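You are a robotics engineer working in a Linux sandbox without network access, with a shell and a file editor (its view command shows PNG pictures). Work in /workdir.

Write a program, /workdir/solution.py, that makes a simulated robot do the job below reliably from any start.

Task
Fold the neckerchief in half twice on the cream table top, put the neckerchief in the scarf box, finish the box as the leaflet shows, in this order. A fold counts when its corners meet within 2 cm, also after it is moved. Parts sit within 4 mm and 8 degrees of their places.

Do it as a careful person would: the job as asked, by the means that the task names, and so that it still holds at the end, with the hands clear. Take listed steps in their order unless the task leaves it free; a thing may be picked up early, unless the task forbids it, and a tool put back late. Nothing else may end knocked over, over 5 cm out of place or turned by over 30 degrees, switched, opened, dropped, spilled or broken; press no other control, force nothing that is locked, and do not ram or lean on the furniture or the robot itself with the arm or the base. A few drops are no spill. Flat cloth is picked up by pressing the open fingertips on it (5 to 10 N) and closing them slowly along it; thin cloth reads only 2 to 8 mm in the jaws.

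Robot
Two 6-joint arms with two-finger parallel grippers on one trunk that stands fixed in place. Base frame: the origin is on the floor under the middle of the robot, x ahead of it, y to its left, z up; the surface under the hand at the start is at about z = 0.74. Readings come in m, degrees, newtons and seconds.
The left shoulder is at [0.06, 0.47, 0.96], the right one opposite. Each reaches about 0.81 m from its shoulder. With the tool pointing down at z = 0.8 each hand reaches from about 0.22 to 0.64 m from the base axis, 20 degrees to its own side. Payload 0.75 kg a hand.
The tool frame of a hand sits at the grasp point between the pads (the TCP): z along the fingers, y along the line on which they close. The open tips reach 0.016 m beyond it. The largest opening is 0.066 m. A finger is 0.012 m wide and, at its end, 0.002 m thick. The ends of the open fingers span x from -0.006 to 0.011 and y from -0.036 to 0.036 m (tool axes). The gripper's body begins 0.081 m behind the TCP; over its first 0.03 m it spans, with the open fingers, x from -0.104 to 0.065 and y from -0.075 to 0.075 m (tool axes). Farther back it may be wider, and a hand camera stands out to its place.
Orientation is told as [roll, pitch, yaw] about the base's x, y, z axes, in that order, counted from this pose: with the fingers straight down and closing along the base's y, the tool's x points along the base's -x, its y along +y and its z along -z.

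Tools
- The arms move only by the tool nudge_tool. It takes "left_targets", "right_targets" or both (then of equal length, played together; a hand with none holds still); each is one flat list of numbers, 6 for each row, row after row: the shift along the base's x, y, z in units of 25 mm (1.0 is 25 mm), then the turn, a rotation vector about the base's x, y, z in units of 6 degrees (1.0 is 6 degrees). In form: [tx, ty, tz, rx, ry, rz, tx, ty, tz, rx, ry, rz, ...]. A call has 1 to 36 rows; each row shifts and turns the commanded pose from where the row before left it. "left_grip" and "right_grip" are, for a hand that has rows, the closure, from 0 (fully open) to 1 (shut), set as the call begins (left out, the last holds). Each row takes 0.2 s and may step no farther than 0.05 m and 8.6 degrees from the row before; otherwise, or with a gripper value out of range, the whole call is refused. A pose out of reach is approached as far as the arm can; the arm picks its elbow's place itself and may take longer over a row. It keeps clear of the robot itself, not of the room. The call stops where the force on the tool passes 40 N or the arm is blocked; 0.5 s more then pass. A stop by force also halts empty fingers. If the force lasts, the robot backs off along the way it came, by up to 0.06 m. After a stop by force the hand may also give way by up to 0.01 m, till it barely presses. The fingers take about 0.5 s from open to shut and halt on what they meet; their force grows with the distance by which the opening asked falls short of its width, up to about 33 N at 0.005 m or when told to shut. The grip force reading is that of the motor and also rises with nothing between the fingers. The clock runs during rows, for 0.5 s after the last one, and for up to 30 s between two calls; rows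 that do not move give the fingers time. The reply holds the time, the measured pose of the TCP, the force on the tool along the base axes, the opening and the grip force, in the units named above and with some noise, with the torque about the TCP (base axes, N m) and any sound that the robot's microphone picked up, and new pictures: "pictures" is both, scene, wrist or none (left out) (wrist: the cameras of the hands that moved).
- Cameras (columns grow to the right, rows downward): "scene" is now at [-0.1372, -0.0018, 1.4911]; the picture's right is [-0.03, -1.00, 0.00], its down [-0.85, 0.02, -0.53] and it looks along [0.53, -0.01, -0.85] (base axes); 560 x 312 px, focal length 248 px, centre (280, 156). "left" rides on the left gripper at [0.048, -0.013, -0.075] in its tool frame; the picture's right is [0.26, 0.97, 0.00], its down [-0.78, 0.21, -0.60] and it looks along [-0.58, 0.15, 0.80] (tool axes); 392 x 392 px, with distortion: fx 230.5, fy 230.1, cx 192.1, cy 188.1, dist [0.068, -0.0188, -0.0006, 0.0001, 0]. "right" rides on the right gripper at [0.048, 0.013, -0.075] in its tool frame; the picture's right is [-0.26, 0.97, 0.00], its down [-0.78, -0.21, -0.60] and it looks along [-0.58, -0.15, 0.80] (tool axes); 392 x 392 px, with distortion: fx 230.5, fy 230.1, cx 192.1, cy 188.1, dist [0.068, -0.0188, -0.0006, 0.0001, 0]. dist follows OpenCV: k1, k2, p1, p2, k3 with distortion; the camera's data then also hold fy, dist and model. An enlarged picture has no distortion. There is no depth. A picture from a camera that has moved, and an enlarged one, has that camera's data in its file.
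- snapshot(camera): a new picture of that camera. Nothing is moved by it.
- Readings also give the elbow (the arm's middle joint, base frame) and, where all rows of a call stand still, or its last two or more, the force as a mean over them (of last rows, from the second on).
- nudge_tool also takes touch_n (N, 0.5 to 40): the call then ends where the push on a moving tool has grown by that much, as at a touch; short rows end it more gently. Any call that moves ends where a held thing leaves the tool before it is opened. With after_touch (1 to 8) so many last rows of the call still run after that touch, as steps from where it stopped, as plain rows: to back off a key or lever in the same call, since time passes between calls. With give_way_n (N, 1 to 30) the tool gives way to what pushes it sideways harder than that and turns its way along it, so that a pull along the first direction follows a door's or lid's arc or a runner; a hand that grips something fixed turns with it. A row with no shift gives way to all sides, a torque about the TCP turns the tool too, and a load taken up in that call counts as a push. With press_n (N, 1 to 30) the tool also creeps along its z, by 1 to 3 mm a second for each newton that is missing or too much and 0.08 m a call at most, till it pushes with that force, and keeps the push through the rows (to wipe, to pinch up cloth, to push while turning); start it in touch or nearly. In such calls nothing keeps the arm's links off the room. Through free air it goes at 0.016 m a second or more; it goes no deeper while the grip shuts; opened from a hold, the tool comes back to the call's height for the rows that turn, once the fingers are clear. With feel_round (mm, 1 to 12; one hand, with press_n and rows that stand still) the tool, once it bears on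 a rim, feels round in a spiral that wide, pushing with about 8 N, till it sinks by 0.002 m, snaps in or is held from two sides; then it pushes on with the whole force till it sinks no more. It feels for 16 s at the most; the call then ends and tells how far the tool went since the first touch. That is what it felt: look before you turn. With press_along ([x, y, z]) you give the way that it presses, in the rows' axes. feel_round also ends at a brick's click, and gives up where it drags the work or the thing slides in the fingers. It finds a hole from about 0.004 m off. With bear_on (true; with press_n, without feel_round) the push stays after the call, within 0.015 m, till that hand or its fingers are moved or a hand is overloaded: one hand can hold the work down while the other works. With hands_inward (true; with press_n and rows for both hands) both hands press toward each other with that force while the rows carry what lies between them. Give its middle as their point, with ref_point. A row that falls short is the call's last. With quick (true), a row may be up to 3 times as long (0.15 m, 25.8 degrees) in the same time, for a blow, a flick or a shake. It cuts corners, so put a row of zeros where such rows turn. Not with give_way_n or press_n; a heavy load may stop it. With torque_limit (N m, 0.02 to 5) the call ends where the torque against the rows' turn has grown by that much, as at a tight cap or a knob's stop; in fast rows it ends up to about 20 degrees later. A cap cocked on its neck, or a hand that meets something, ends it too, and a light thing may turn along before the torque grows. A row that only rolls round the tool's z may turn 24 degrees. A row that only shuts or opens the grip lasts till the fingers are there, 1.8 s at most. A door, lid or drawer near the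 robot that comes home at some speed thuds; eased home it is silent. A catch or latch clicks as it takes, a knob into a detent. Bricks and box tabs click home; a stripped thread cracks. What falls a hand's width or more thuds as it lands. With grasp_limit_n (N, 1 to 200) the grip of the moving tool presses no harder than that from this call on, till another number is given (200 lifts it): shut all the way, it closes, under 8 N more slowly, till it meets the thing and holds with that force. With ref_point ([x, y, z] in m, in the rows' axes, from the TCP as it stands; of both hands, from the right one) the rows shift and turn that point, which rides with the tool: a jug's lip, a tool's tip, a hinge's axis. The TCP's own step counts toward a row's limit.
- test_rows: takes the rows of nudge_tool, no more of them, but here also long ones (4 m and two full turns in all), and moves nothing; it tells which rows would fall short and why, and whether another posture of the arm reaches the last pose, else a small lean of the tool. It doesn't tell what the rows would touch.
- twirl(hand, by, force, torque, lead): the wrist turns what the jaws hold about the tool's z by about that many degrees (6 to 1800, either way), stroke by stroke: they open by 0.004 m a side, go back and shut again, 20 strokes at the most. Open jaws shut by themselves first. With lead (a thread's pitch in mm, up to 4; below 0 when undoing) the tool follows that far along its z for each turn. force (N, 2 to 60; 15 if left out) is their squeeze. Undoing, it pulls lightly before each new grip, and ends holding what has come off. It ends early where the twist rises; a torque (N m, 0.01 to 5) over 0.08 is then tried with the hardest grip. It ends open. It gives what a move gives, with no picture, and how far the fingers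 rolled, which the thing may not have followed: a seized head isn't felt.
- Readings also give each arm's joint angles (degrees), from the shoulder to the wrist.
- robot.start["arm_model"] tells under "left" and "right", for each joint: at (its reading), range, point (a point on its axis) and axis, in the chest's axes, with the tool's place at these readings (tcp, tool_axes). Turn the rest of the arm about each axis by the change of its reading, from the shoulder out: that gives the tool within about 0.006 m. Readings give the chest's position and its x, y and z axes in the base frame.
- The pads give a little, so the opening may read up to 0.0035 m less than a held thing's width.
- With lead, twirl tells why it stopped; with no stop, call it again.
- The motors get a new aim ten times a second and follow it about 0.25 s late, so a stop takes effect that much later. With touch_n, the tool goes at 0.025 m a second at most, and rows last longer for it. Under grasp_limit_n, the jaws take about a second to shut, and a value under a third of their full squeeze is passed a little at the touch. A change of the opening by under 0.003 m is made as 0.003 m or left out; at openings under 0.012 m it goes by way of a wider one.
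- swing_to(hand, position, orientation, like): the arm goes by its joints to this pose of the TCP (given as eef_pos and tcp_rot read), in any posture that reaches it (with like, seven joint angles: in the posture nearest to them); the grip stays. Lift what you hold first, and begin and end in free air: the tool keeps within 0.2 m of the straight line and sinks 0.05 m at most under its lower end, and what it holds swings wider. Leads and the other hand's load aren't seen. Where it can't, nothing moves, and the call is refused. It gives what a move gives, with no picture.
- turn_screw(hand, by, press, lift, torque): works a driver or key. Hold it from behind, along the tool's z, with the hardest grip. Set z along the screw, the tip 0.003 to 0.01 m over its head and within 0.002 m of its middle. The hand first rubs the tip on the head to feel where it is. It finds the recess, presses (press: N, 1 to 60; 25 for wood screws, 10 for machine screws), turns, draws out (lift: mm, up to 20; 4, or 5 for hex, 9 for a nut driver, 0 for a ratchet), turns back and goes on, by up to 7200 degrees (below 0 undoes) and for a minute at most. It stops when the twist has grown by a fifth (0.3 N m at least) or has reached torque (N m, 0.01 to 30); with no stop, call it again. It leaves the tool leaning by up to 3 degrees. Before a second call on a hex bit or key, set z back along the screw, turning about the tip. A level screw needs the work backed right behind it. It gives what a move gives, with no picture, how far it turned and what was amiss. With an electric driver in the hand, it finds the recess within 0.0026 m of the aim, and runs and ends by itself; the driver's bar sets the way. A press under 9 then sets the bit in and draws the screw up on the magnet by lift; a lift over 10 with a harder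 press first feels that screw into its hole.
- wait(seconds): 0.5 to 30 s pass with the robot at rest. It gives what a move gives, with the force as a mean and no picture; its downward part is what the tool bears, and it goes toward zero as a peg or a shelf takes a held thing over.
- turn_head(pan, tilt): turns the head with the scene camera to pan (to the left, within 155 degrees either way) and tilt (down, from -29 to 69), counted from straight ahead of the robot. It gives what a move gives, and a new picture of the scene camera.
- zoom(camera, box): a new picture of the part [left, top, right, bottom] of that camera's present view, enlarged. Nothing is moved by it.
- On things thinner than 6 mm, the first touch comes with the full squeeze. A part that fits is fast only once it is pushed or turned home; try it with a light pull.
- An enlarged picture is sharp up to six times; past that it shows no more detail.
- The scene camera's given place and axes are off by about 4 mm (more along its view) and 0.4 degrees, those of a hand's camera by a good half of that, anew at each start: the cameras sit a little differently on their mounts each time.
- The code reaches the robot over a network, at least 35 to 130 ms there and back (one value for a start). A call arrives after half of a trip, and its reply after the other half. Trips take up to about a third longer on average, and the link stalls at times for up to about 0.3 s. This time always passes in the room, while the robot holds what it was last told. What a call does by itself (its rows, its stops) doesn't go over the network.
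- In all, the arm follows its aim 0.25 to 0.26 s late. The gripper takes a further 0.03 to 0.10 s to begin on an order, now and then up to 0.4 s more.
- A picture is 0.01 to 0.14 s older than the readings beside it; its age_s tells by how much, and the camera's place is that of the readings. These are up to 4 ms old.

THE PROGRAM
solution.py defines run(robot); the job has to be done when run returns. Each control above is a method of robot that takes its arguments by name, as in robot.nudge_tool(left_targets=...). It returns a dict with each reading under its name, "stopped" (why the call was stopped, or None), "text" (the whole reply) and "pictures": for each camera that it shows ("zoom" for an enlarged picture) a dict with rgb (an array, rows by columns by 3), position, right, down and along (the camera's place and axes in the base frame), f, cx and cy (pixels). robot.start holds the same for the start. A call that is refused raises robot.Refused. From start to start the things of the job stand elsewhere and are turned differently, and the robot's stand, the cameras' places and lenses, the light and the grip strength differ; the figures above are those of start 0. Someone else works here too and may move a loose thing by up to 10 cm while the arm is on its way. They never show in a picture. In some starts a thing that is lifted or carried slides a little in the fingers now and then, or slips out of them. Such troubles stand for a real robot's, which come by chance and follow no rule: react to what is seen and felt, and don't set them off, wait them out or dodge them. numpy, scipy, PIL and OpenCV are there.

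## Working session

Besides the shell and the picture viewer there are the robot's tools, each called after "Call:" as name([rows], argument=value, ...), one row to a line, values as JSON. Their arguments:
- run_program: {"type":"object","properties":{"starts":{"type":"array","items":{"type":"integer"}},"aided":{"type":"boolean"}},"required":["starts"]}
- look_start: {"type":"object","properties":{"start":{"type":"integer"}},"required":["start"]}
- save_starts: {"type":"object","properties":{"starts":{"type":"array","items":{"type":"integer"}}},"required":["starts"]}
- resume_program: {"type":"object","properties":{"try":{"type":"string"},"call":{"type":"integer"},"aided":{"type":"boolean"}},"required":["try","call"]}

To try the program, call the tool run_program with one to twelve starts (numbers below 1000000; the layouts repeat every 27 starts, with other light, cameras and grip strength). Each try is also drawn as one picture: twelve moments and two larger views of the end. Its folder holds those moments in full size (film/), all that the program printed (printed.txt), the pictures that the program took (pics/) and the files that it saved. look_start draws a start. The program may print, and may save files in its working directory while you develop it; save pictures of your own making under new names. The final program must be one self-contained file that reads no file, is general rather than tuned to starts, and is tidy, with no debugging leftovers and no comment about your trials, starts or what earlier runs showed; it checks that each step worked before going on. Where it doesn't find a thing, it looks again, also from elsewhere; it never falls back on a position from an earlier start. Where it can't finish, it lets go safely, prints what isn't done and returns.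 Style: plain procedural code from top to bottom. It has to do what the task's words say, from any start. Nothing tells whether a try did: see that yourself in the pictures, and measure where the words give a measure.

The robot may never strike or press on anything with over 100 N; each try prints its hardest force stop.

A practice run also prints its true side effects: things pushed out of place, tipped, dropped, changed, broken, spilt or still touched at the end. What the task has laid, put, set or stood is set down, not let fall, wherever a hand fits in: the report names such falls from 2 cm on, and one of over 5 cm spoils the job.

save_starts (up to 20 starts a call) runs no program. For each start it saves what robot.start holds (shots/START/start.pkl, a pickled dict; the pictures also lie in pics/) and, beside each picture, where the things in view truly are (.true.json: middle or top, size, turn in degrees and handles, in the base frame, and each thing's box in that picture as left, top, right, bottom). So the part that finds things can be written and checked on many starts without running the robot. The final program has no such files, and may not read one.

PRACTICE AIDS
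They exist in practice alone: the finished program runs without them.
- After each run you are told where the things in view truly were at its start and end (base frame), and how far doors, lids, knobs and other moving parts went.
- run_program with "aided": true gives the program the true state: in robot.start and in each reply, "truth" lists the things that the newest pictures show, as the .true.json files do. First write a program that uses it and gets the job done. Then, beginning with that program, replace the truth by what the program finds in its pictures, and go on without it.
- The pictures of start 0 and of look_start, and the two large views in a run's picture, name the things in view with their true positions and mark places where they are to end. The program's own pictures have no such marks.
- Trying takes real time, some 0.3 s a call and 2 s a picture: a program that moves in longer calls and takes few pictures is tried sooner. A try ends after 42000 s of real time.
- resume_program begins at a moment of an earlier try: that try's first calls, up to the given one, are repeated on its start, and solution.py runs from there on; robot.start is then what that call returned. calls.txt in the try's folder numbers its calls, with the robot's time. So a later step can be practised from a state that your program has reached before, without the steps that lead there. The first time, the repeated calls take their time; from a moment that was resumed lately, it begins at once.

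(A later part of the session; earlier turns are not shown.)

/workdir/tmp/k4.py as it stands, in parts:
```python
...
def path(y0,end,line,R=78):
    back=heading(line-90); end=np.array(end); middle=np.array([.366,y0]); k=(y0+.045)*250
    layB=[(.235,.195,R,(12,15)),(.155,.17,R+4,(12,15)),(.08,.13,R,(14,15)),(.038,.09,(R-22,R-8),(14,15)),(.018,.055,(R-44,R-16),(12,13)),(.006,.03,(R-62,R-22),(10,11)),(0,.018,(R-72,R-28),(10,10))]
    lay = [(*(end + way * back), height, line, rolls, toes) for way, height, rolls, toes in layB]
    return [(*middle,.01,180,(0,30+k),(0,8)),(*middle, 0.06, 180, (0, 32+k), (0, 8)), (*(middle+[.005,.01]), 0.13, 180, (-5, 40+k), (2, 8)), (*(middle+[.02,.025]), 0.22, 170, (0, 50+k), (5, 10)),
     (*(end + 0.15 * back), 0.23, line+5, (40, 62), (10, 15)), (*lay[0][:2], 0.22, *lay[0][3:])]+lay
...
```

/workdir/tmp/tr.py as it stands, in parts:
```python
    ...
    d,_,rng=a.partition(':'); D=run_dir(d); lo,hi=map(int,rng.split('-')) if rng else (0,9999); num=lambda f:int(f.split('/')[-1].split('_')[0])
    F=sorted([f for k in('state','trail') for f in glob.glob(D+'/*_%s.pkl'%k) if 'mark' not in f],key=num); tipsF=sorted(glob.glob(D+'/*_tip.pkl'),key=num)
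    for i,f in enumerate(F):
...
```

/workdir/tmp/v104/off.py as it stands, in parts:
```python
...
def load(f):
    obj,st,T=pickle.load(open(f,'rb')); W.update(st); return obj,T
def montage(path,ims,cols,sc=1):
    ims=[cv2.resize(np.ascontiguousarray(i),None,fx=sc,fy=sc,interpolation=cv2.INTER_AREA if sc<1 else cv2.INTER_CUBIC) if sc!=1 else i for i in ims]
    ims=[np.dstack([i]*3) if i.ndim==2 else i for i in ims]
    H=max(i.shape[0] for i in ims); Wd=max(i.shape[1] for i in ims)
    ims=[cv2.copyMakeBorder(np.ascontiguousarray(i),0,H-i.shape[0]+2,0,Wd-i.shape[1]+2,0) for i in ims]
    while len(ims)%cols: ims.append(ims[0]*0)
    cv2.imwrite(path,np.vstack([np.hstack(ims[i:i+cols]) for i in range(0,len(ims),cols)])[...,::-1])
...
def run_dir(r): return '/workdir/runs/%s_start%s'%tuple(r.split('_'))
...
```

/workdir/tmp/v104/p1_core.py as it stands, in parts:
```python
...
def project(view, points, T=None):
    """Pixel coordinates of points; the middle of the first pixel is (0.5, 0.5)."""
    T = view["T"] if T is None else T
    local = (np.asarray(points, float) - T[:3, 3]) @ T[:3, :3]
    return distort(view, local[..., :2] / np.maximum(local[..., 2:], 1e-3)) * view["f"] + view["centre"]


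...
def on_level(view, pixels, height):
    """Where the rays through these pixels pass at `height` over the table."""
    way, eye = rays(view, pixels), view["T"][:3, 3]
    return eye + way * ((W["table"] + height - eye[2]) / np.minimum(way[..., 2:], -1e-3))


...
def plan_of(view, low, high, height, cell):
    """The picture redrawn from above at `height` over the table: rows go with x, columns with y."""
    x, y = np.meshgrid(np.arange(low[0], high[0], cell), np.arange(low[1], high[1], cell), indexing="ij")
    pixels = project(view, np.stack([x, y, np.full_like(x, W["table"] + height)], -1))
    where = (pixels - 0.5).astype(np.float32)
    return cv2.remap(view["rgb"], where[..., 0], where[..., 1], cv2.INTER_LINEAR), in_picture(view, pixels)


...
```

```bash
cd /workdir && cat tmp/states.py tmp/cz.py dev/off.py; python3 tmp/states.py 4 1.25 105_3:i1,i2,i3 105_15:i1,i2,i3 105_21:i1,i2,i3 105_17:i1,i2,i3
```

```text
import sys; sys.path.insert(0,'/workdir/dev')
from off import *
# usage: states.py cols scale run_start:call ...
ims=[]
for a in sys.argv[3:]:
    d,calls=a.split(':'); d=glob.glob('/workdir/runs/'+d.replace('_','_start'))[0]
    F=sorted(glob.glob(d+'/*_state.pkl')+glob.glob(d+'/*_boxed.pkl'),key=lambda f:int(f.split('/')[-1].split('_')[0]))
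    F=[f for f in F if 'mark' not in f]
    for c in calls.split(','):
        f=F[int(c[1:])] if c[0]=='i' else [f for f in F if int(f.split('/')[-1].split('_')[0])==int(c)][0]
        v,T=load(f); y=cloth_middle(); plan=cloth_plan(v,np.array([.2,y-.3]),np.array([.72,y+.3]))
        im=draw_corners(v,plan,[],T,float(sys.argv[2])); cv2.putText(im,a.split(':')[0]+' '+f.split('/')[-1][:-10],(3,14),0,.45,(0,0,255),1); ims.append(im)
montage('/workdir/tmp/a.png',ims,int(sys.argv[1]))
import sys; sys.path.insert(0,'/workdir/dev')
from off import *
# cz.py run_start:iN ... : the four true corners, enlarged
ims=[]
for a in sys.argv[1:]:
    d,calls=a.split(':'); D=run_dir(d)
    F=sorted([f for f in glob.glob(D+'/*_state.pkl') if 'mark' not in f],key=lambda f:int(f.split('/')[-1].split('_')[0]))
    for c in calls.split(','):
        v,T=load(F[int(c[1:])]); C=np.array(T['neckerchief']['own_corners'])
        for k,p in enumerate(C):
            lo=p[:2]-.055; im=plan_of(v,lo,lo+.11,.002,.0006)[0][::-1,::-1].copy()
            q=on_level(v,project(v,p),.002)[:2]; q=(q-lo)/.0006
            cv2.circle(im,(int(im.shape[1]-1-q[1]),int(im.shape[0]-1-q[0])),3,(0,255,255),1)
            cv2.putText(im,'%s %s c%d z%d'%(d[4:],c,k,(p[2]-.74)*1000),(3,12),0,.4,(0,0,255),1); ims.append(im)
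montage('/workdir/tmp/a.png',ims,8)
"""offline helper: from off import *"""
import glob,pickle,json,sys
for _p in sorted(glob.glob('/workdir/dev/p[1-7]*.py')): exec(compile(open(_p).read(),_p,'exec'))
np.set_printoptions(precision=3,suppress=True,linewidth=200)
def note(*a): print(*a)
def mark(*a): pass
def dump(*a): pass
def meet(*a): pass
def loadpic(base):
    p=json.load(open(base+'.json')); p['rgb']=cv2.imread(base+'.png')[...,::-1].copy()
    for k in('position','right','down','along'): p[k]=np.array(p[k])
    return p
def start(s):
    d=pickle.load(open(f'/workdir/shots/{s}/start.pkl','rb'))
    W.update(reply=d,table=.74,scene={'mount':np.eye(4)}); load_arms(d)
    v=view_of(d['pictures']['scene'],'scene'); learn_tint(v); W['overview']=v
    T={t['name']:t for t in json.load(open(f'/workdir/shots/{s}/pics/000_scene.true.json'))['things'] if 'centre' in t}
    return v,T
def load(f):
    obj,st,T=pickle.load(open(f,'rb')); W.update(st); return obj,T
def montage(path,ims,cols,sc=1):
    ims=[cv2.resize(np.ascontiguousarray(i),None,fx=sc,fy=sc,interpolation=cv2.INTER_AREA if sc<1 else cv2.INTER_CUBIC) if sc!=1 else i for i in ims]
    ims=[np.dstack([i]*3) if i.ndim==2 else i for i in ims]
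    H=max(i.shape[0] for i in ims); Wd=max(i.shape[1] for i in ims)
    ims=[cv2.copyMakeBorder(np.ascontiguousarray(i),0,H-i.shape[0]+2,0,Wd-i.shape[1]+2,0) for i in ims]
    while len(ims)%cols: ims.append(ims[0]*0)
    cv2.imwrite(path,np.vstack([np.hstack(ims[i:i+cols]) for i in range(0,len(ims),cols)])[...,::-1])
def draw_corners(v,plan,corners,T=None,sc=1.0):
    lo=plan['low']; hi=lo+np.array(plan['ink'].shape)*plan['cell']; c=.0015/sc
    im=plan_of(v,lo,hi,.002,c)[0][::-1,::-1].copy()
    def px(p): q=(np.asarray(p)[:2]-lo)/c; return (int(im.shape[1]-1-q[1]),int(im.shape[0]-1-q[0]))
    for sh,m in corners:
        for k in (1,2): cv2.line(im,px(sh[0]),px(sh[0]+.07*sh[k]),(0,255,0) if m<.5 else (0,160,255),1)
        cv2.putText(im,'%.2f'%m,px(sh[0]),0,.45,(0,0,0),1)
    if T and 'neckerchief' in T:
        for p in T['neckerchief']['own_corners']: cv2.circle(im,px(p),3,(0,255,255),1)
    return im
def draw_nodes(v,plan,sheets,T=None,sc=1.0):
    im=draw_corners(v,plan,[],T,sc); lo=plan['low']; c=.0015/sc
    def px(p): q=(np.asarray(p)[:2]-lo)/c; return (int(im.shape[1]-1-q[1]),int(im.shape[0]-1-q[0]))
    for n,sh in sheets.items():
        p=on_sheet(sh,NODES[list(n)])
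        for k in (1,2): cv2.line(im,px(p-.012*sh[k]),px(p+.012*sh[k]),(0,255,0),1)
    return im
def margins(grips,path,show=True):
    worst={}
    for h in HANDS:
        poses=[bar_poses(grips,*p)[h] for p in path]; q=solve_arm(h,poses[0],None,-30); out=[]
        for A,B in zip(poses,poses[1:]):
            Q=[]
            for t in np.linspace(0,1,7)[1:]:
                q=None if q is None else solve_arm(h,between(A,B,t),q,-60)
                if q is not None: Q.append(np.degrees(q))
            if q is None: out.append((-99,'X')); continue
            Q=np.array(Q); c=clearance(gripper_points(B,0),np.array([PLATE]))
            m=[Q[:,2].min()-20,Q[:,4].min()-8,126-Q[:,4].max(),175-abs(Q[:,5]).max(),175-abs(Q[:,3]).max(),c*1000,70-Q[:,1].max()]
            out.append((round(min(m)),'espRfPh'[int(np.argmin(m))]))
        if show: print(h,' '.join('%d%s'%o for o in out))
        worst[h]=min(out)
    return worst
def run_dir(r): return '/workdir/runs/%s_start%s'%tuple(r.split('_'))
def zoom_at(d,call):
    """the zoom picture taken at (or last before) this call; W must be loaded"""
    z=[int(l.split()[0]) for l in open(d+'/calls.txt') if l.split()[-1]=='zoom']; P=sorted(glob.glob(d+'/pics/*_zoom.png'),key=lambda f:int(f.split('/')[-1].split('_')[0]))
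    k=max(i for i,c in enumerate(z) if c<=call)
    return view_of(loadpic(P[k][:-4]),'scene')
```

View /workdir/tmp/a.png

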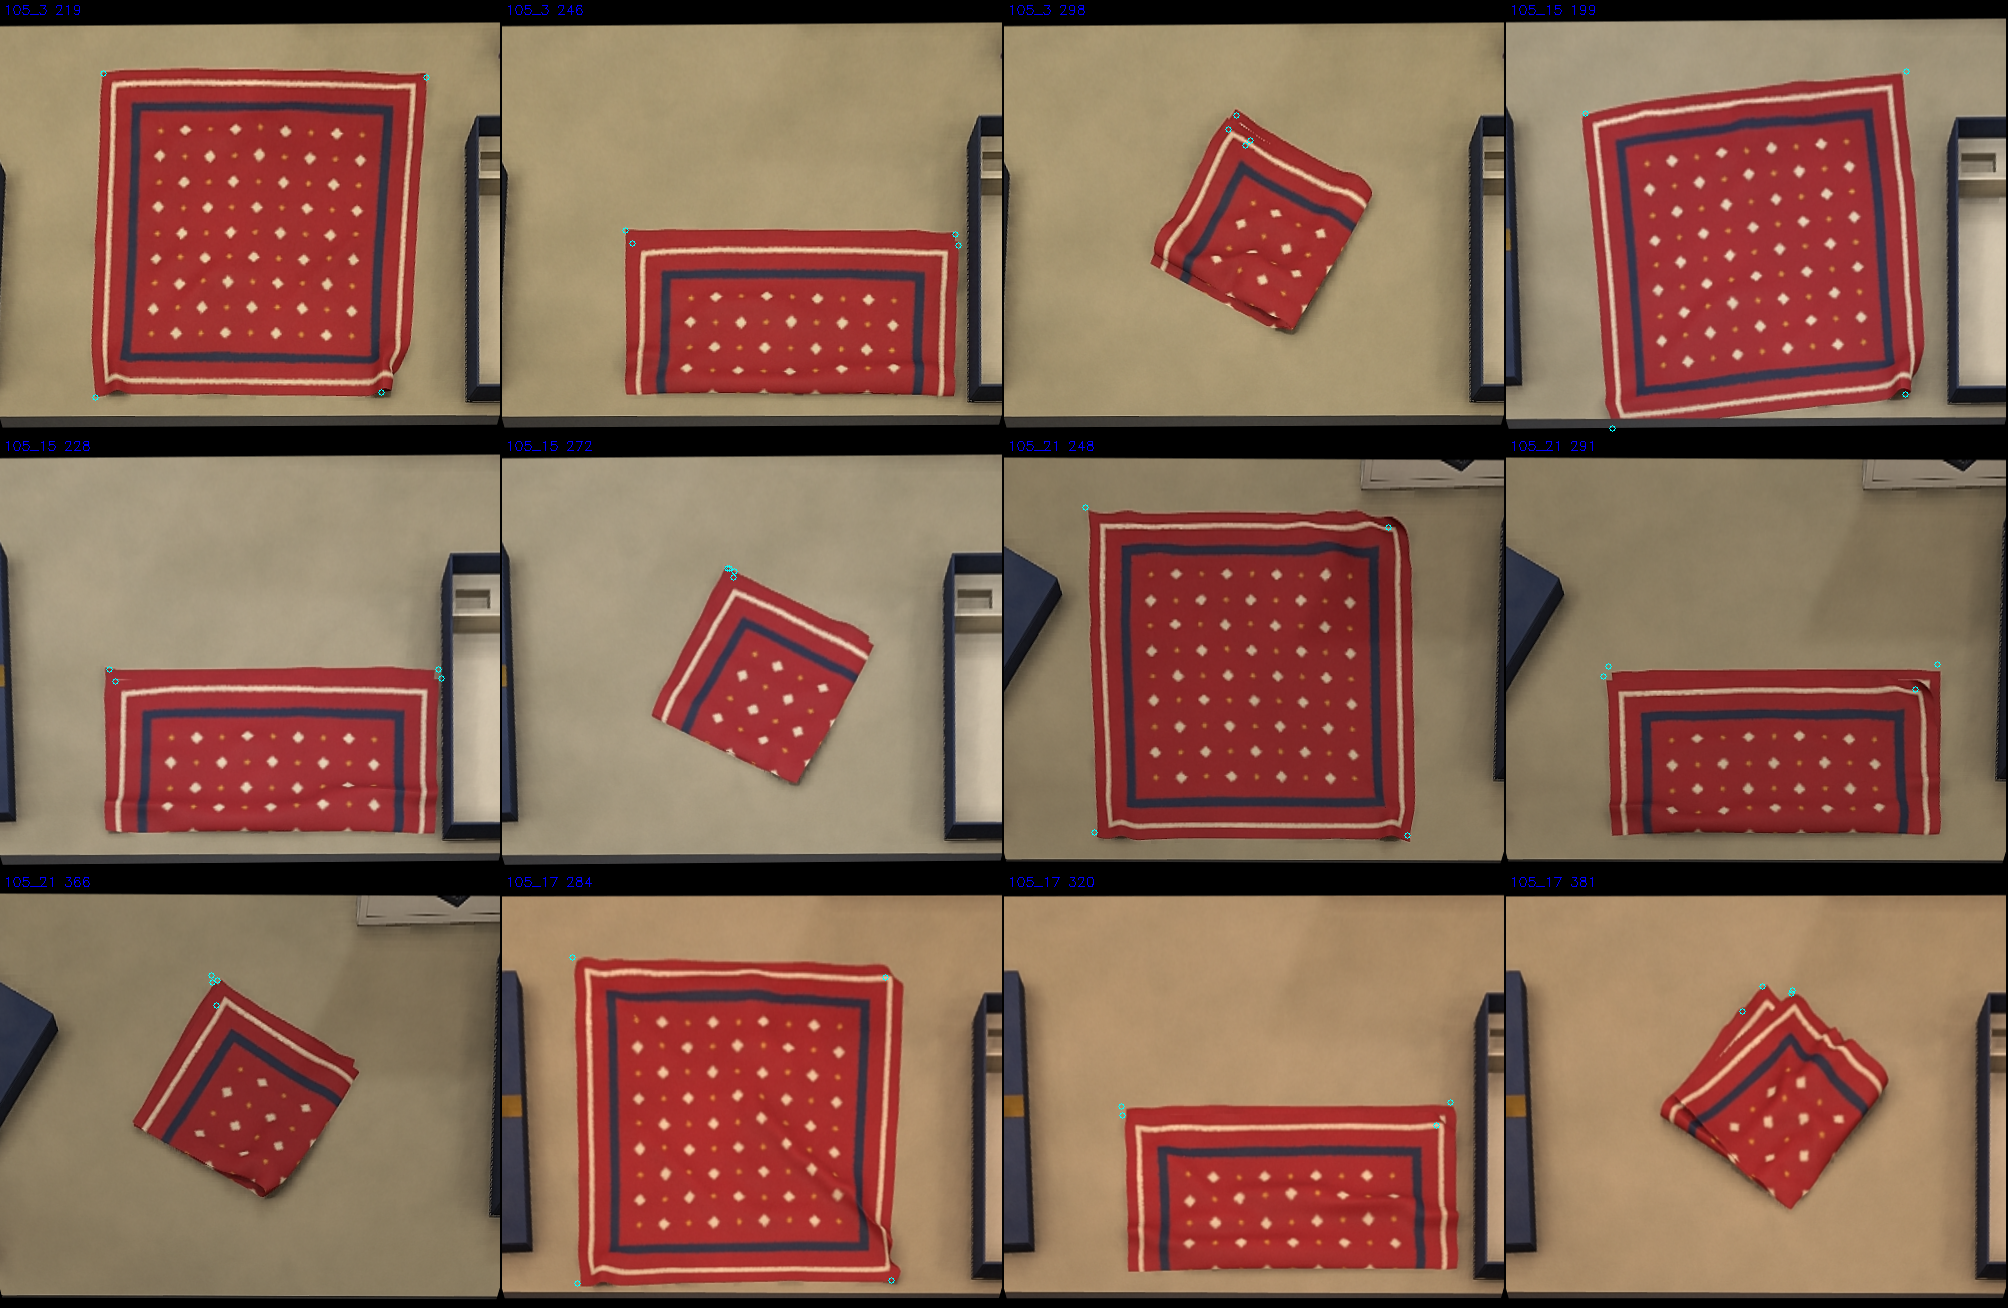

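```bash
cd /workdir && cat > tmp/cz2.py <<'E'
import sys; sys.path.insert(0,'/workdir/dev')
from off import *
# cz2.py run_start:corner ... : one true corner through all trail/state views, from the raw picture
ims=[]
for a in sys.argv[1:]:
    d,k=a.split(':'); k=int(k); D=run_dir(d); num=lambda f:int(f.split('/')[-1].split('_')[0])
    F=sorted([f for kk in('state','trail') for f in glob.glob(D+'/*_%s.pkl'%kk) if 'mark' not in f],key=num); row=[]
    for f in F[:10]:
        v,T=load(f); p=np.array(T['neckerchief']['own_corners'])[k]
        lo=p[:2]-.06; im=plan_of(v,lo,lo+.12,max(.002,p[2]-.75),.0006)[0][::-1,::-1].copy()
        q=on_level(v,project(v,p),max(.002,p[2]-.75))[:2]; q=(q-lo)/.0006
        cv2.circle(im,(int(im.shape[1]-1-q[1]),int(im.shape[0]-1-q[0])),3,(0,255,255),1)
        cv2.putText(im,'%s #%d c%d z%d'%(d[4:],num(f),k,(p[2]-.74)*1000),(3,12),0,.4,(0,0,255),1); row.append(im)
    ims+=row+[row[0]*0]*(10-len(row))
montage('/workdir/tmp/a.png',ims,10)
E
python3 tmp/cz2.py 105_21:3 105_17:3 105_14:3 105_13:3 105_16:3; grep -n "STEP\|HOLD\|!!" runs/105_start21/log.txt | cut -c1-200
```

```text
14:81 #43 !! nudge_tool stopped in row 2 (right hand): the force on the tool passed its limit at 43 N (the readings are from after the stop); the commanded pose is now the measured one []
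63:278 #176 STEP spread_from_heap
64:278 #176 HOLD right corner [ 0.386 -0.216] 13 0 cost 0.4 twist -49
75:325 #194 HOLD left  [ 0.353 -0.045] -7 0 cost 3.3 twist -10
87:370 #213 HOLD left corner [0.438 0.032] 33 0 cost 0.2 twist 41
105:421 #248 STEP first_fold
129:482 #291 STEP second_fold
```

View /workdir/tmp/a.png

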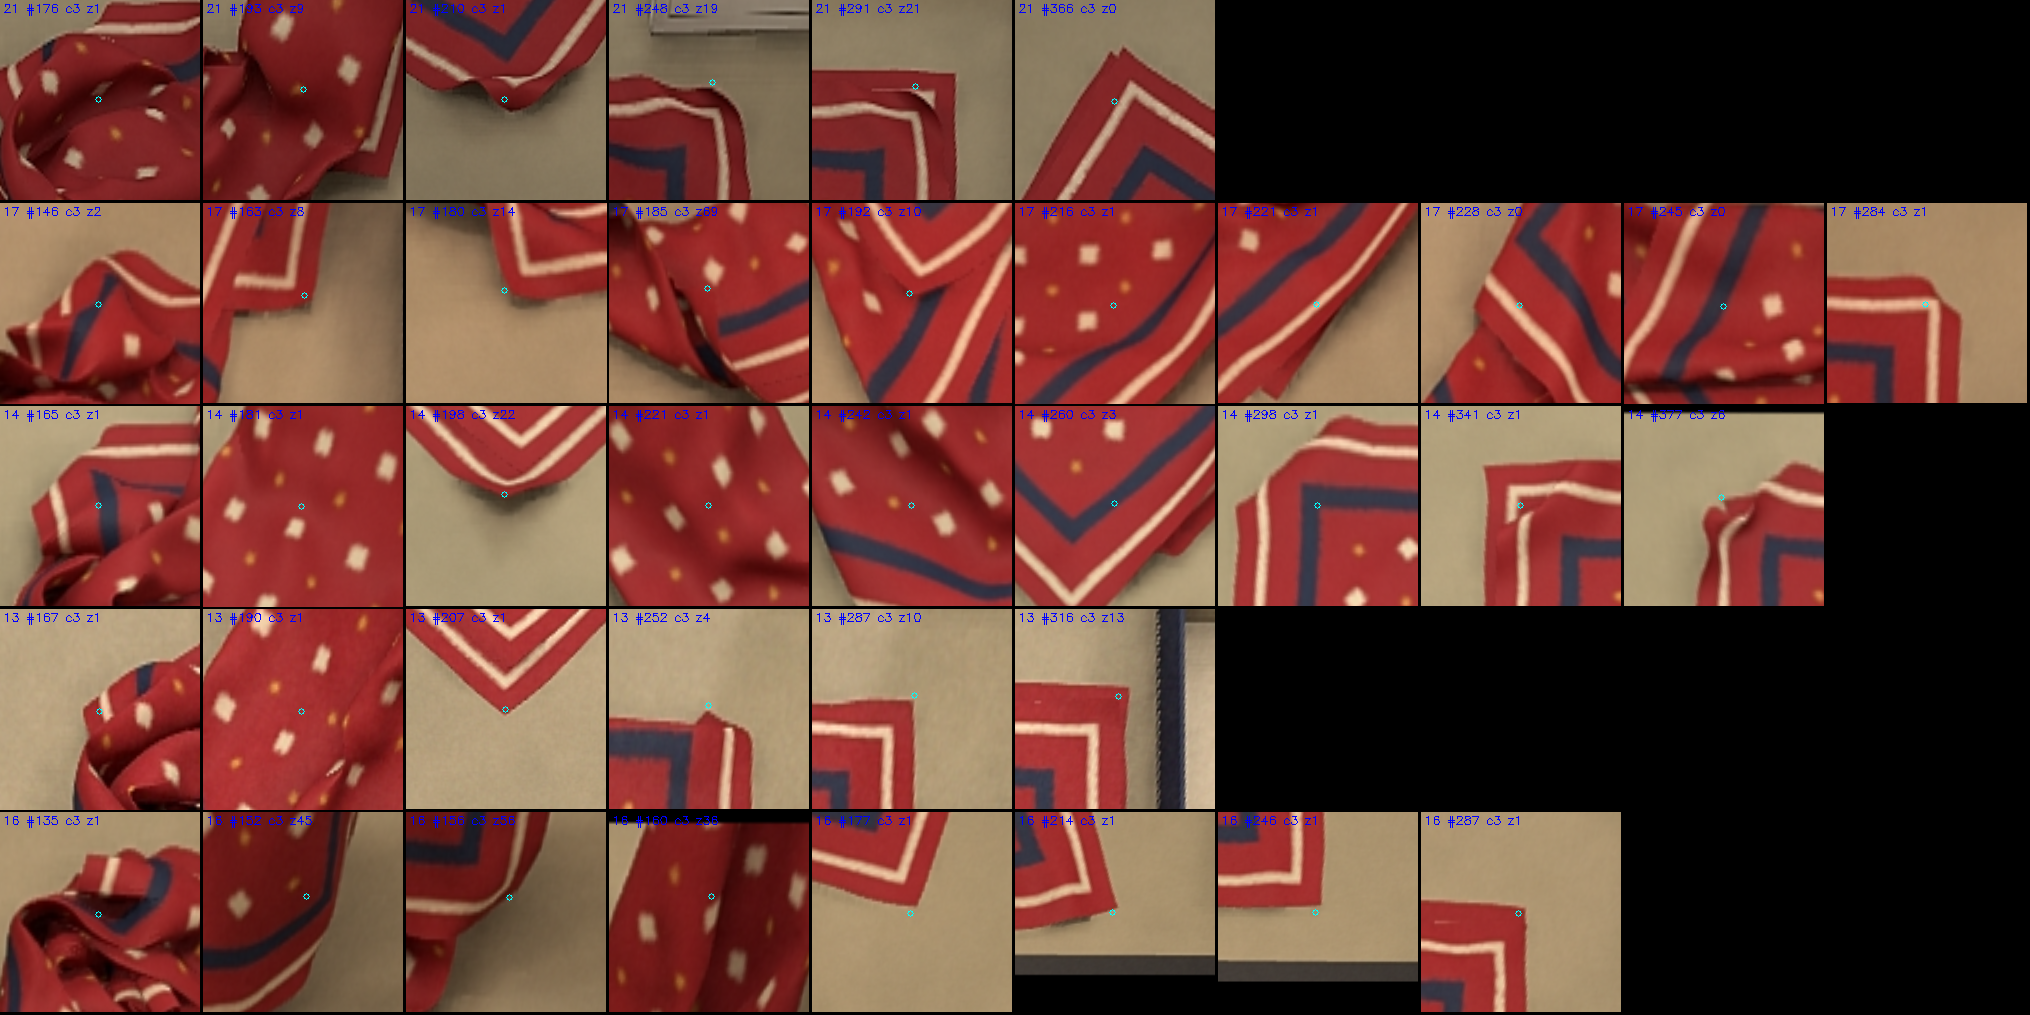

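```bash
cd /workdir && for d in runs/105_start{3,15,17,21} runs/095_start{0,6} runs/092* runs/091* runs/100* ; do echo == $d; grep -E " (step|pinched|length|laidB|hangB|TWICE|ONCE|close look|pressed|stuck) " $d/log.txt | awk '/ONCE/{f=1} f||/ step /{f=1;print}' | cut -c1-150 | head -24; done; grep "#194\|#193" runs/105_start21/log.txt | cut -c1-200
```

```text
== runs/105_start3
413 #246 ONCE [ 5.297 -3.706 13.771]
413 #246 ONCE [ 9.727  4.443 11.386]
422 #247 close look right [-0.86 -0.04] 0.00
431 #256 pressed [array([3.203, 2.968, 6.28 ])]
431 #257 step [ 3.894  8.     3.    -1.947]
441 #266 pressed [array([3.424, 2.883, 6.209])]
441 #267 step [ 3.702  8.5    4.    -1.101]
446 #268 pinched [('right', 0.002)]
455 #271 close look left [ 8.22  -1.151] 0.09
465 #280 pressed [array([ 0.937, -0.562,  0.771])]
471 #281 pinched [('left', 0.0025)]
471 #281 length 0.17439141506706737
478 #284 hangB [0.636 0.068 0.75  0.62  0.08  0.751 0.582 0.042 0.741 0.595 0.048 0.741] 0.08
478 #284 MARK hangB 284
482 #286 laidB [ 0.561 -0.01   0.747  0.549  0.005  0.754  0.527 -0.014  0.741  0.524 -0.006  0.741] 0.24
482 #286 laidB MEET [(9, 3, 2), (20, 1, 0)] max 38
482 #286 MARK laidB 286
498 #298 TWICE [ 6.863 -4.897 -3.809 -9.601] 0.2616962524654832
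== runs/105_start15
372 #228 ONCE [ 8.    -1.241 13.55 ]
372 #228 ONCE [11.786  6.324 14.878]
382 #229 close look right [-1.107  0.314] 0.00
392 #238 pressed [array([2.748, 2.932, 7.81 ])]
392 #239 step [ 1.369  7.5    2.75  -0.684]
397 #240 pinched [('right', 0.0023)]
406 #243 close look left [ 3.33  -4.875] 0.27
416 #252 pressed [array([ 1.827, -1.188,  1.65 ])]
421 #253 pinched [('left', 0.0032)]
421 #253 length 0.17400200046182596
429 #256 hangB [0.636 0.124 0.756 0.627 0.127 0.765 0.585 0.076 0.741 0.585 0.079 0.742] 0.09
429 #256 MARK hangB 256
432 #258 laidB [0.543 0.016 0.747 0.531 0.015 0.746 0.538 0.011 0.741 0.544 0.018 0.741] 0.23
432 #258 laidB MEET [(6, 3, 0), (9, 2, 0)] max 14
432 #258 MARK laidB 258
447 #272 TWICE [ 4.435  7.316 -3.605 -3.78 ] 0.2549375410913873
== runs/105_start17
580 #320 ONCE [ 4.657 -0.784 10.375]
580 #320 ONCE [ 6.406 -3.521 13.322]
591 #321 close look right [-2.139 -0.091] 0.00
601 #330 pressed [array([2.184, 0.349, 6.273])]
601 #331 step [ 1.023  8.5    0.25  -3.511]
617 #347 pressed [array([2.898, 5.812, 6.817])]
617 #348 step [ 2.34 10.5   4.5  -0.84]
624 #349 pinched [('right', 0.0017)]
633 #352 close look left [8.676 0.414] 0.48
643 #361 pressed [array([ 1.886, -2.495,  1.138])]
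648 #362 pinched [('left', 0.0036)]
648 #362 length 0.1706502686254834
656 #365 hangB [0.654 0.051 0.782 0.652 0.051 0.783 0.637 0.053 0.747 0.6   0.071 0.75 ] 0.08
656 #365 MARK hangB 365
659 #367 laidB [ 0.541 -0.071  0.744  0.538 -0.068  0.742  0.558 -0.039  0.746  0.538 -0.006  0.749] 0.24
659 #367 laidB MEET [(5, 1, 0), (35, 2, 1)] max 65
659 #367 MARK laidB 367
680 #381 TWICE [  0.157  23.485  25.337 -21.275] 0.25614727153188693
== runs/105_start21
482 #291 ONCE [ 9.978  5.069 12.29 ]
482 #291 ONCE [ 8.798 -2.14  16.723]
492 #292 close look right [ 1.767 -0.029] 0.00
515 #315 pressed [array([4.969, 3.375, 7.464])]
515 #316 step [ 5.561 11.5    5.    -2.53 ]
526 #325 pressed [array([3.541, 1.541, 7.355])]
526 #326 step [ 5.409 11.5    7.25  -0.204]
532 #327 pinched [('right', 0.0023)]
541 #330 close look left [ 9.329 -3.061] 0.29
557 #346 pressed [array([ 0.661, -3.35 ,  1.328])]
563 #347 pinched [('left', 0.0023)]
563 #347 length 0.17837718777459102
571 #350 hangB [0.652 0.069 0.769 0.635 0.059 0.761 0.618 0.039 0.748 0.598 0.052 0.761] 0.09
571 #350 MARK hangB 350
574 #352 laidB [ 0.571 -0.014  0.75   0.571 -0.008  0.742  0.579 -0.009  0.741  0.543 -0.001  0.74 ] 0.25
574 #352 laidB MEET [(8, 2, 1), (10, 1, 0)] max 37
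574 #352 MARK laidB 352
590 #366 TWICE [-1.679  4.255 -5.459 -1.073] 0.25372781065088756
== runs/095_start0
350 #194 step [ 0.245 -1.5   -0.5    1.127]
368 #203 close look right [-0.673 -0.039] 0.00
378 #212 pressed [array([ 0.529, -1.095,  6.667])]
378 #213 step [ 0.479 -1.5   -1.75  -0.239]
395 #222 close look left [-0.68 -0.11] 0.00
395 #222 close look right [-1.06 -1.34] 0.09
405 #231 pressed [array([ 3.363, -4.111,  1.736]), array([ 0.166, -0.57 ,  2.942])]
411 #232 stuck [0.0036, 0.0088]
412 #233 pinched [('left', 0.0036), ('right', 0.004)]
441 #246 close look left [1.067 0.09 ] 0.04
441 #246 close look right [-0.941  0.861] 0.01
452 #255 pressed [array([ 3.248, -2.052,  1.1  ]), array([5.453, 3.451, 2.767])]
457 #256 pinched [('left', 0.0022), ('right', 0.0022)]
488 #273 close look right [-0.58  -0.007] 0.00
498 #282 pressed [array([3.285, 4.088, 7.776])]
498 #283 step [ 1.567 10.5    3.75  -0.817]
503 #284 pinched [('right', 0.0044)]
513 #287 close look left [ 7.856 -3.408] 0.22
522 #296 pressed [array([ 2.292, -3.231,  1.164])]
527 #297 pinched [('left', 0.0036)]
527 #297 length 0.17062326866258024
535 #300 hangB [0.662 0.072 0.761 0.666 0.077 0.773 0.633 0.052 0.749 0.642 0.055 0.75 ] 0.1
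535 #300 MARK hangB 300
538 #302 laidB [ 0.565 -0.009  0.741  0.56  -0.014  0.75   0.555 -0.015  0.741  0.564 -0.011  0.741] 0.23
== runs/095_start6
507 #298 step [ 5.715 17.5    7.5   -1.215]
512 #299 pinched [('right', 0.0029)]
521 #302 close look left [11.708 -6.6  ] 0.38
530 #311 pressed [array([ 1.409, -0.444,  0.686])]
536 #312 stuck [0.0082]
538 #313 pinched [('left', 0.0022)]
538 #313 length 0.18241402213826796
546 #316 hangB [0.643 0.038 0.75  0.648 0.045 0.761 0.623 0.038 0.741 0.636 0.043 0.741] 0.09
546 #316 MARK hangB 316
549 #318 laidB [ 0.569 -0.042  0.741  0.564 -0.043  0.744  0.564 -0.033  0.741  0.57  -0.032  0.742] 0.24
549 #318 laidB MEET [(6, 1, 0), (6, 3, 2)] max 13
549 #318 MARK laidB 318
662 #399 pressed [ 1.016 -0.916 10.597] [-0.556  0.058 -0.007] [-4.1, 0.3, 8.9] 0.0203
712 #447 pressed [ 1.242  0.561 13.04 ] [ 0.104 -0.159  0.336] [-5.8, 0.2, 10.6] 0.0262
812 #520 pressed [ 0.479 -0.17   1.91 ] [-0.244 -0.313  0.329] [-4.5, 0.3, 16.4] 0.0291
849 #558 pressed [ 0.202 -0.195 12.2  ] [0.222 0.045 0.042] [-7.0, 0.2, 8.8] 0.0354
894 #616 pressed [-0.489 -1.341  3.657] [-0.092  0.129 -0.115] [-5.7, 1.4, 15.3] 0.0222
977 #689 pressed [ 1.392 -0.18  21.38 ] [-0.192 -0.043  0.355] [-0.5, 0.2, 11.2] 0.0264
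== runs/092_start19
357 #205 step [ 3.113 11.     5.25  -0.807]
363 #206 pinched [('right', 0.002)]
372 #209 close look left [ 3.325 -1.967] 0.13
383 #218 pressed [array([ 2.09 , -2.883, -0.638])]
388 #219 pinched [('left', 0.0041)]
388 #219 length 0.17864781816843808
396 #222 hangB [0.656 0.075 0.771 0.665 0.084 0.78  0.62  0.037 0.753 0.62  0.039 0.755] 0.09
396 #222 MARK hangB 222
399 #224 laidB [ 0.563 -0.008  0.744  0.561 -0.012  0.745  0.562 -0.016  0.741  0.564 -0.012  0.741] 0.23
399 #224 laidB MEET [(4, 3, 2), (5, 1, 0)] max 9
== runs/091_start19
357 #206 step [0.507 7.5   3.75  0.746]
363 #207 pinched [('right', 0.002)]
372 #212 close look left [-6.84  2.13] 0.30
382 #221 pressed [array([ 0.129, -1.645,  0.108])]
390 #222 stuck [0.0076]
391 #223 pinched [('left', 0.0055)]
391 #224 length 0.1953509891917023
400 #227 hangB [0.635 0.104 0.772 0.634 0.117 0.767 0.584 0.074 0.741 0.607 0.074 0.75 ] 0.09
400 #227 MARK hangB 227
403 #229 laidB [0.554 0.004 0.745 0.553 0.018 0.746 0.55  0.025 0.741 0.56  0.013 0.741] 0.23
403 #229 laidB MEET [(9, 2, 1), (10, 3, 1)] max 22
== runs/100_start6
325 #194 TRAILED [ 0.328  0.015  0.741  0.427 -0.158  0.743  0.596 -0.208  1.001  0.468 -0.11   0.749] 0.21
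325 #194 TRAILED MEET [(63, 3, 1), (188, 3, 0)] max 435
325 #194 HOLD left  [ 0.353 -0.045] -7 0 cost 3.3 twist -10
```

```bash
cd /workdir && cat tmp/hv.py; grep -h "hangA \|laidA \[" runs/105_start{3,12,13,15,16,19}/log.txt | cut -c1-140; for s in 3 15 17 21; do grep -h "hangB \[\|laidB \[\|laidA \[" runs/105_start$s/log.txt | cut -d' ' -f2,3 | tr '\n' ' '; echo; done
```

```text
import sys; sys.path.insert(0,'/workdir/dev')
from off import *
# usage: hv.py cols scale run_start:call,...  : head snapshot at that call, middle part
ims=[]
for a in sys.argv[3:]:
    d,calls=a.split(':'); D=run_dir(d)
    z=[int(l.split()[0]) for l in open(D+'/calls.txt') if l.split()[-1] in('snapshot','turn_head')]
    P=sorted(glob.glob(D+'/pics/*_scene.png'),key=lambda f:int(f.split('/')[-1].split('_')[0]))
    P=P[len(P)-len(z):] if len(P)>=len(z) else P
    for c in calls.split(','):
        k=max(i for i,x in enumerate(z) if x<=int(c)); im=cv2.imread(P[k])[...,::-1][40:,150:410].copy()
        cv2.putText(im,d+' '+c,(3,12),0,.35,(0,0,255),1); ims.append(im)
montage('/workdir/tmp/a.png',ims,int(sys.argv[1]),float(sys.argv[2]))
400 #234 hangA [ 0.611  0.145  0.746  0.617  0.143  0.769  0.613 -0.245  0.766  0.61  -0.235  0.746] 0.11
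400 #234 MARK hangA 234
404 #237 laidA [ 0.443  0.151  0.741  0.427  0.144  0.743  0.425 -0.248  0.746  0.439 -0.245  0.742] 0.51
395 #239 hangA [ 0.621  0.16   0.764  0.624  0.145  0.751  0.607 -0.238  0.745  0.612 -0.229  0.768] 0.12
395 #239 MARK hangA 239
400 #242 laidA [ 0.442  0.161  0.741  0.447  0.157  0.741  0.456 -0.238  0.741  0.446 -0.229  0.744] 0.49
484 #302 hangA [ 0.602  0.156  0.769  0.604  0.147  0.751  0.608 -0.24   0.745  0.627 -0.228  0.768] 0.14
484 #302 MARK hangA 302
488 #305 laidA [ 0.43   0.157  0.742  0.44   0.154  0.741  0.446 -0.244  0.741  0.428 -0.234  0.753] 0.5
354 #214 hangA [ 0.598  0.19   0.75   0.617  0.182  0.77   0.615 -0.209  0.766  0.614 -0.194  0.75 ] 0.13
354 #214 MARK hangA 214
359 #217 laidA [ 0.439  0.193  0.747  0.424  0.185  0.745  0.429 -0.207  0.741  0.44  -0.203  0.741] 0.49
493 #275 hangA [ 0.589 -0.25   0.763  0.632  0.126  0.775  0.609  0.143  0.751  0.589 -0.248  0.744] 0.14
493 #275 MARK hangA 275
497 #278 laidA [ 0.42  -0.258  0.742  0.424  0.13   0.754  0.44   0.139  0.742  0.432 -0.257  0.741] 0.48
354 #213 hangA [ 0.605  0.157  0.764  0.604  0.15   0.748  0.609 -0.235  0.745  0.628 -0.233  0.766] 0.12
354 #213 MARK hangA 213
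358 #216 laidA [ 0.419  0.161  0.742  0.429  0.159  0.741  0.44  -0.237  0.741  0.427 -0.234  0.748] 0.48
#237 laidA #284 hangB #286 laidB 
#217 laidA #256 hangB #258 laidB 
#309 laidA #365 hangB #367 laidB 
#280 laidA #350 hangB #352 laidB 
```

```bash
cd /workdir && python3 tmp/hv.py 6 1.25 105_3:234,237,284,286 105_15:214,217,256,258 105_17:365,367 105_21:350,352
```

```text
(no output)
```

View /workdir/tmp/a.png

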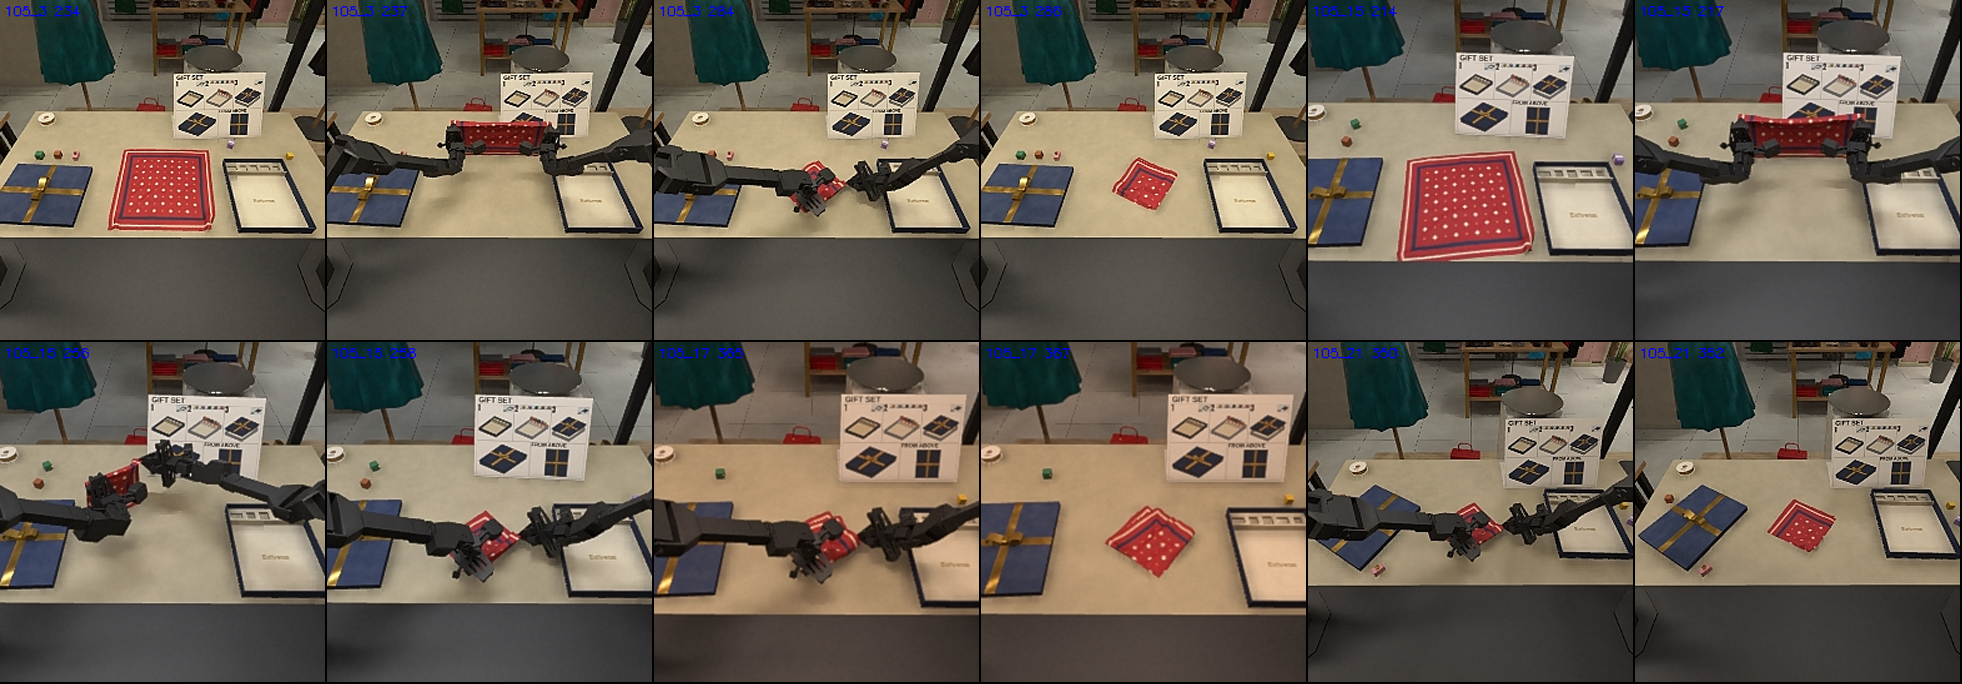

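```bash
cd /workdir
ls runs/105_start21/mark*; cat dev/m_x.py dev/build.py dev/mock.py; grep -n "def lift" -A8 dev/p4_gifts.py; grep -n "def unload" -A16 dev/p*.py
```

```text
runs/105_start21/mark_174_look.pkl
runs/105_start21/mark_206_PC.pkl
runs/105_start21/mark_236_hang1.pkl
runs/105_start21/mark_246_look.pkl
runs/105_start21/mark_277_hangA.pkl
runs/105_start21/mark_289_look.pkl
runs/105_start21/mark_347_heldB.pkl
runs/105_start21/mark_350_hangB.pkl
runs/105_start21/mark_352_laidB.pkl
runs/105_start21/mark_364_look.pkl
OPT.update(until=9950)
DROP={'scent bottle':(.55,.03),'ring case':(.88,0.),'lip balm':(.5,.025)}
_carry=carry_gift
def carry_gift(hand,gift,held,goal):
    n=gift['name']
    if n in DROP and dist(goal[:2],pocket_place(n)[:2])<.01:
        share,up=DROP.pop(n); path=low_path(hand,gift,held,pose(hand)@held,goal); k=int(len(path)*share)
        glide({hand:[shifted(T,UP*up) for T in path[:k-2]]},step=.021)
        glide({hand:[shifted(T,UP*up) for T in path[k-2:k+2]]},step=.021,grips={hand:.06}); note('DROPPED',n); return False
    return _carry(hand,gift,held,goal)
def run(robot):
    V=[]
    def stage(f,*a):
        try: f(*a); note('DONE',f.__name__,*a); return True
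        except Exception as e:
            note('EXC',f.__name__,repr(e)[:200],where())
    begin(robot)
    stage(leave_square); stage(put_down)
    if stage(fold_into_box):
        mark('gifts')
        stage(pack_gifts)
        park(*HANDS); V.append(look_at(carton_corners('box',W['box']),.02)); meet('END'); mark('lid')
        stage(close_box); park(*HANDS)
    dump('x',V)
"""build.py main_file [mark.pkl] : concatenates dev/p*.py + main into solution.py"""
import sys,glob,zlib,base64,pickle
parts=sorted(glob.glob('/workdir/dev/p[1-7]*.py'))+['/workdir/dev/p8_dev.py']
src=''.join(open(p).read() for p in parts)
st={}
for f in sys.argv[2:]:
    b=open(f,'rb').read(); s,n=pickle.loads(b); print(f.split('/')[-2],'resume at call',n)
    s={k:v for k,v in s.items() if k!='overview'}; s['reply']={k:v for k,v in s['reply'].items() if k!='pictures'}
    st[tuple(s['reply']['left_joint angles'])+(s['reply']['time_s'],)]=base64.b64encode(zlib.compress(pickle.dumps((s,n)))).decode()
src+="STATE = %r\n"%st+open("/workdir/dev/x_util.py").read()+open(sys.argv[1]).read()
compile(src,'solution.py','exec')
open('/workdir/solution.py','w').write(src)
"""dry run: python3 dev/mock.py mark.pkl  (runs solution.py on an ideal kinematic robot; pictures are stale)"""
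import sys,os,pickle,glob; import numpy as np
os.makedirs('/workdir/tmp/mock',exist_ok=True); f=os.path.abspath(sys.argv[1]); os.chdir('/workdir/tmp/mock')
G={}; exec(compile(open('/workdir/solution.py').read(),'solution.py','exec'),G); W=G['W']
s,n=pickle.load(open(f,'rb')); R=G['Rotation']
def pic(v):
    T=v['given']; return dict(rgb=v['rgb'],position=T[:3,3],right=T[:3,0],down=T[:3,1],along=T[:3,2],f=v['f'][0],cx=v['centre'][0],cy=v['centre'][1])
P=pic(s['overview'])
class Mock:
    class Refused(Exception): pass
    def __init__(m): m.start=dict(s['reply'],pictures={}); m.r=m.start
    def out(m,**p): m.r=dict(m.r,stopped=None,text='',truth=None,pictures=p); return m.r
    def snapshot(m,camera): return m.out(**{camera:P})
    def zoom(m,camera,box): return m.out(zoom=P)
    def wait(m,seconds): return m.out()
    def nudge_tool(m,**k):
        r=m.r=dict(m.r)
        for h in G['HANDS']:
            if h+'_targets' not in k: continue
            rows=np.reshape(k[h+'_targets'],(-1,6)); lim=3 if k.get('quick') else 1
            assert len(rows)<=36 and np.linalg.norm(rows[:,:3],axis=1).max()<=2*lim and np.linalg.norm(rows[:,3:],axis=1).max()<=1.433*lim,('refused',np.abs(rows).max(0))
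            q=G['read_joints'](h,r); T=G['chain'](h,q)[0]; T[:3,3]=T[:3,3]; d=np.array(r[h+'_eef_pos'])-T[:3,3]; qs=[q]
            for row in rows:
                T=G['frame'](T[:3,3]+row[:3]*.025,G['turn'](np.radians(6*row[3:]))@T[:3,:3])
                for j in (0,):
                    q2=G['solve_arm'](h,W[h]['base']@T,q,-5)
                if q2 is None: print('MOCK short row',h,T[:3,3]); break
                q=q2; qs.append(q)
            jump=np.degrees(np.abs(np.diff(qs,axis=0))).max(0) if len(qs)>1 else 0
            if np.max(jump)>25 or len(sys.argv)>2 and np.max(jump)>1: print('MOCK',G['CALLS'][0],h,'rows',len(rows),'q',np.degrees(q).round(),'step',np.round(jump))
            T=G['chain'](h,q)[0]; a=list(r[h+'_joint angles'])
            for i,j in enumerate(G['JOINTS']): a[j]=float(np.degrees(q[i]))
            r[h+'_joint angles']=a; r[h+'_eef_pos']=T[:3,3]+d*0; r[h+'_tcp_rot']=R.from_matrix(T[:3,:3]@G['FINGERS_DOWN']).as_euler('xyz',degrees=True)
            if h+'_grip' in k: r[h+'_grip_width']=max(.066*(1-k[h+'_grip']),.0032)
        return m.out(**({'left':P,'right':P} if k.get('pictures') else {}))
G['MOCK']=True; G['run'](Mock()); L=open('log.txt').read()
print(L[L.index('EXC'):][-600:] if 'EXC' in L else 'ok')
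52:def lift(hands, by, **options):
53-    return glide({hand: [shifted(pose(hand), UP * by)] for hand in hands}, step=0.015, **options)
54-
55-
56-def back_off(hand, by):
57-    """Draws the fingers back along their own line."""
58-    glide({hand: [shifted(pose(hand), -by * pose(hand)[:3, 2])]}, step=0.015)
59-
60-
dev/p4_gifts.py:95:def unload():
dev/p4_gifts.py-96-    """Sets down, straight under the hands, a gift or the lid that they still hold."""
dev/p4_gifts.py-97-    for hand in HANDS:
dev/p4_gifts.py-98-        if opening(hand) > 0.015 and W["reply"][hand + "_gripper_force"] > 5:
dev/p4_gifts.py-99-            sink(hand, shifted(pose(hand), UP * (W["table"] + 0.008 - tips(hand)[2])), 3)
dev/p4_gifts.py-100-            release(hand)
dev/p4_gifts.py-101-
dev/p4_gifts.py-102-
dev/p4_gifts.py-103-def over_all(hand, goal, **options):
dev/p4_gifts.py-104-    """Takes the empty hand to a pose by a way that passes over everything on the table."""
dev/p4_gifts.py-105-    for T in (pose(hand), goal):
dev/p4_gifts.py-106-        short = W["table"] + 0.11 - apply(T, [0, 0, TIP])[2]
dev/p4_gifts.py-107-        high = shifted(T, UP * short)
dev/p4_gifts.py-108-        if short > 0.01 and reaches(hand, high):
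dev/p4_gifts.py-109-            swing({hand: high}, step=0.035)
dev/p4_gifts.py-110-    swing({hand: goal}, step=0.03, **options)
dev/p4_gifts.py-111-
```

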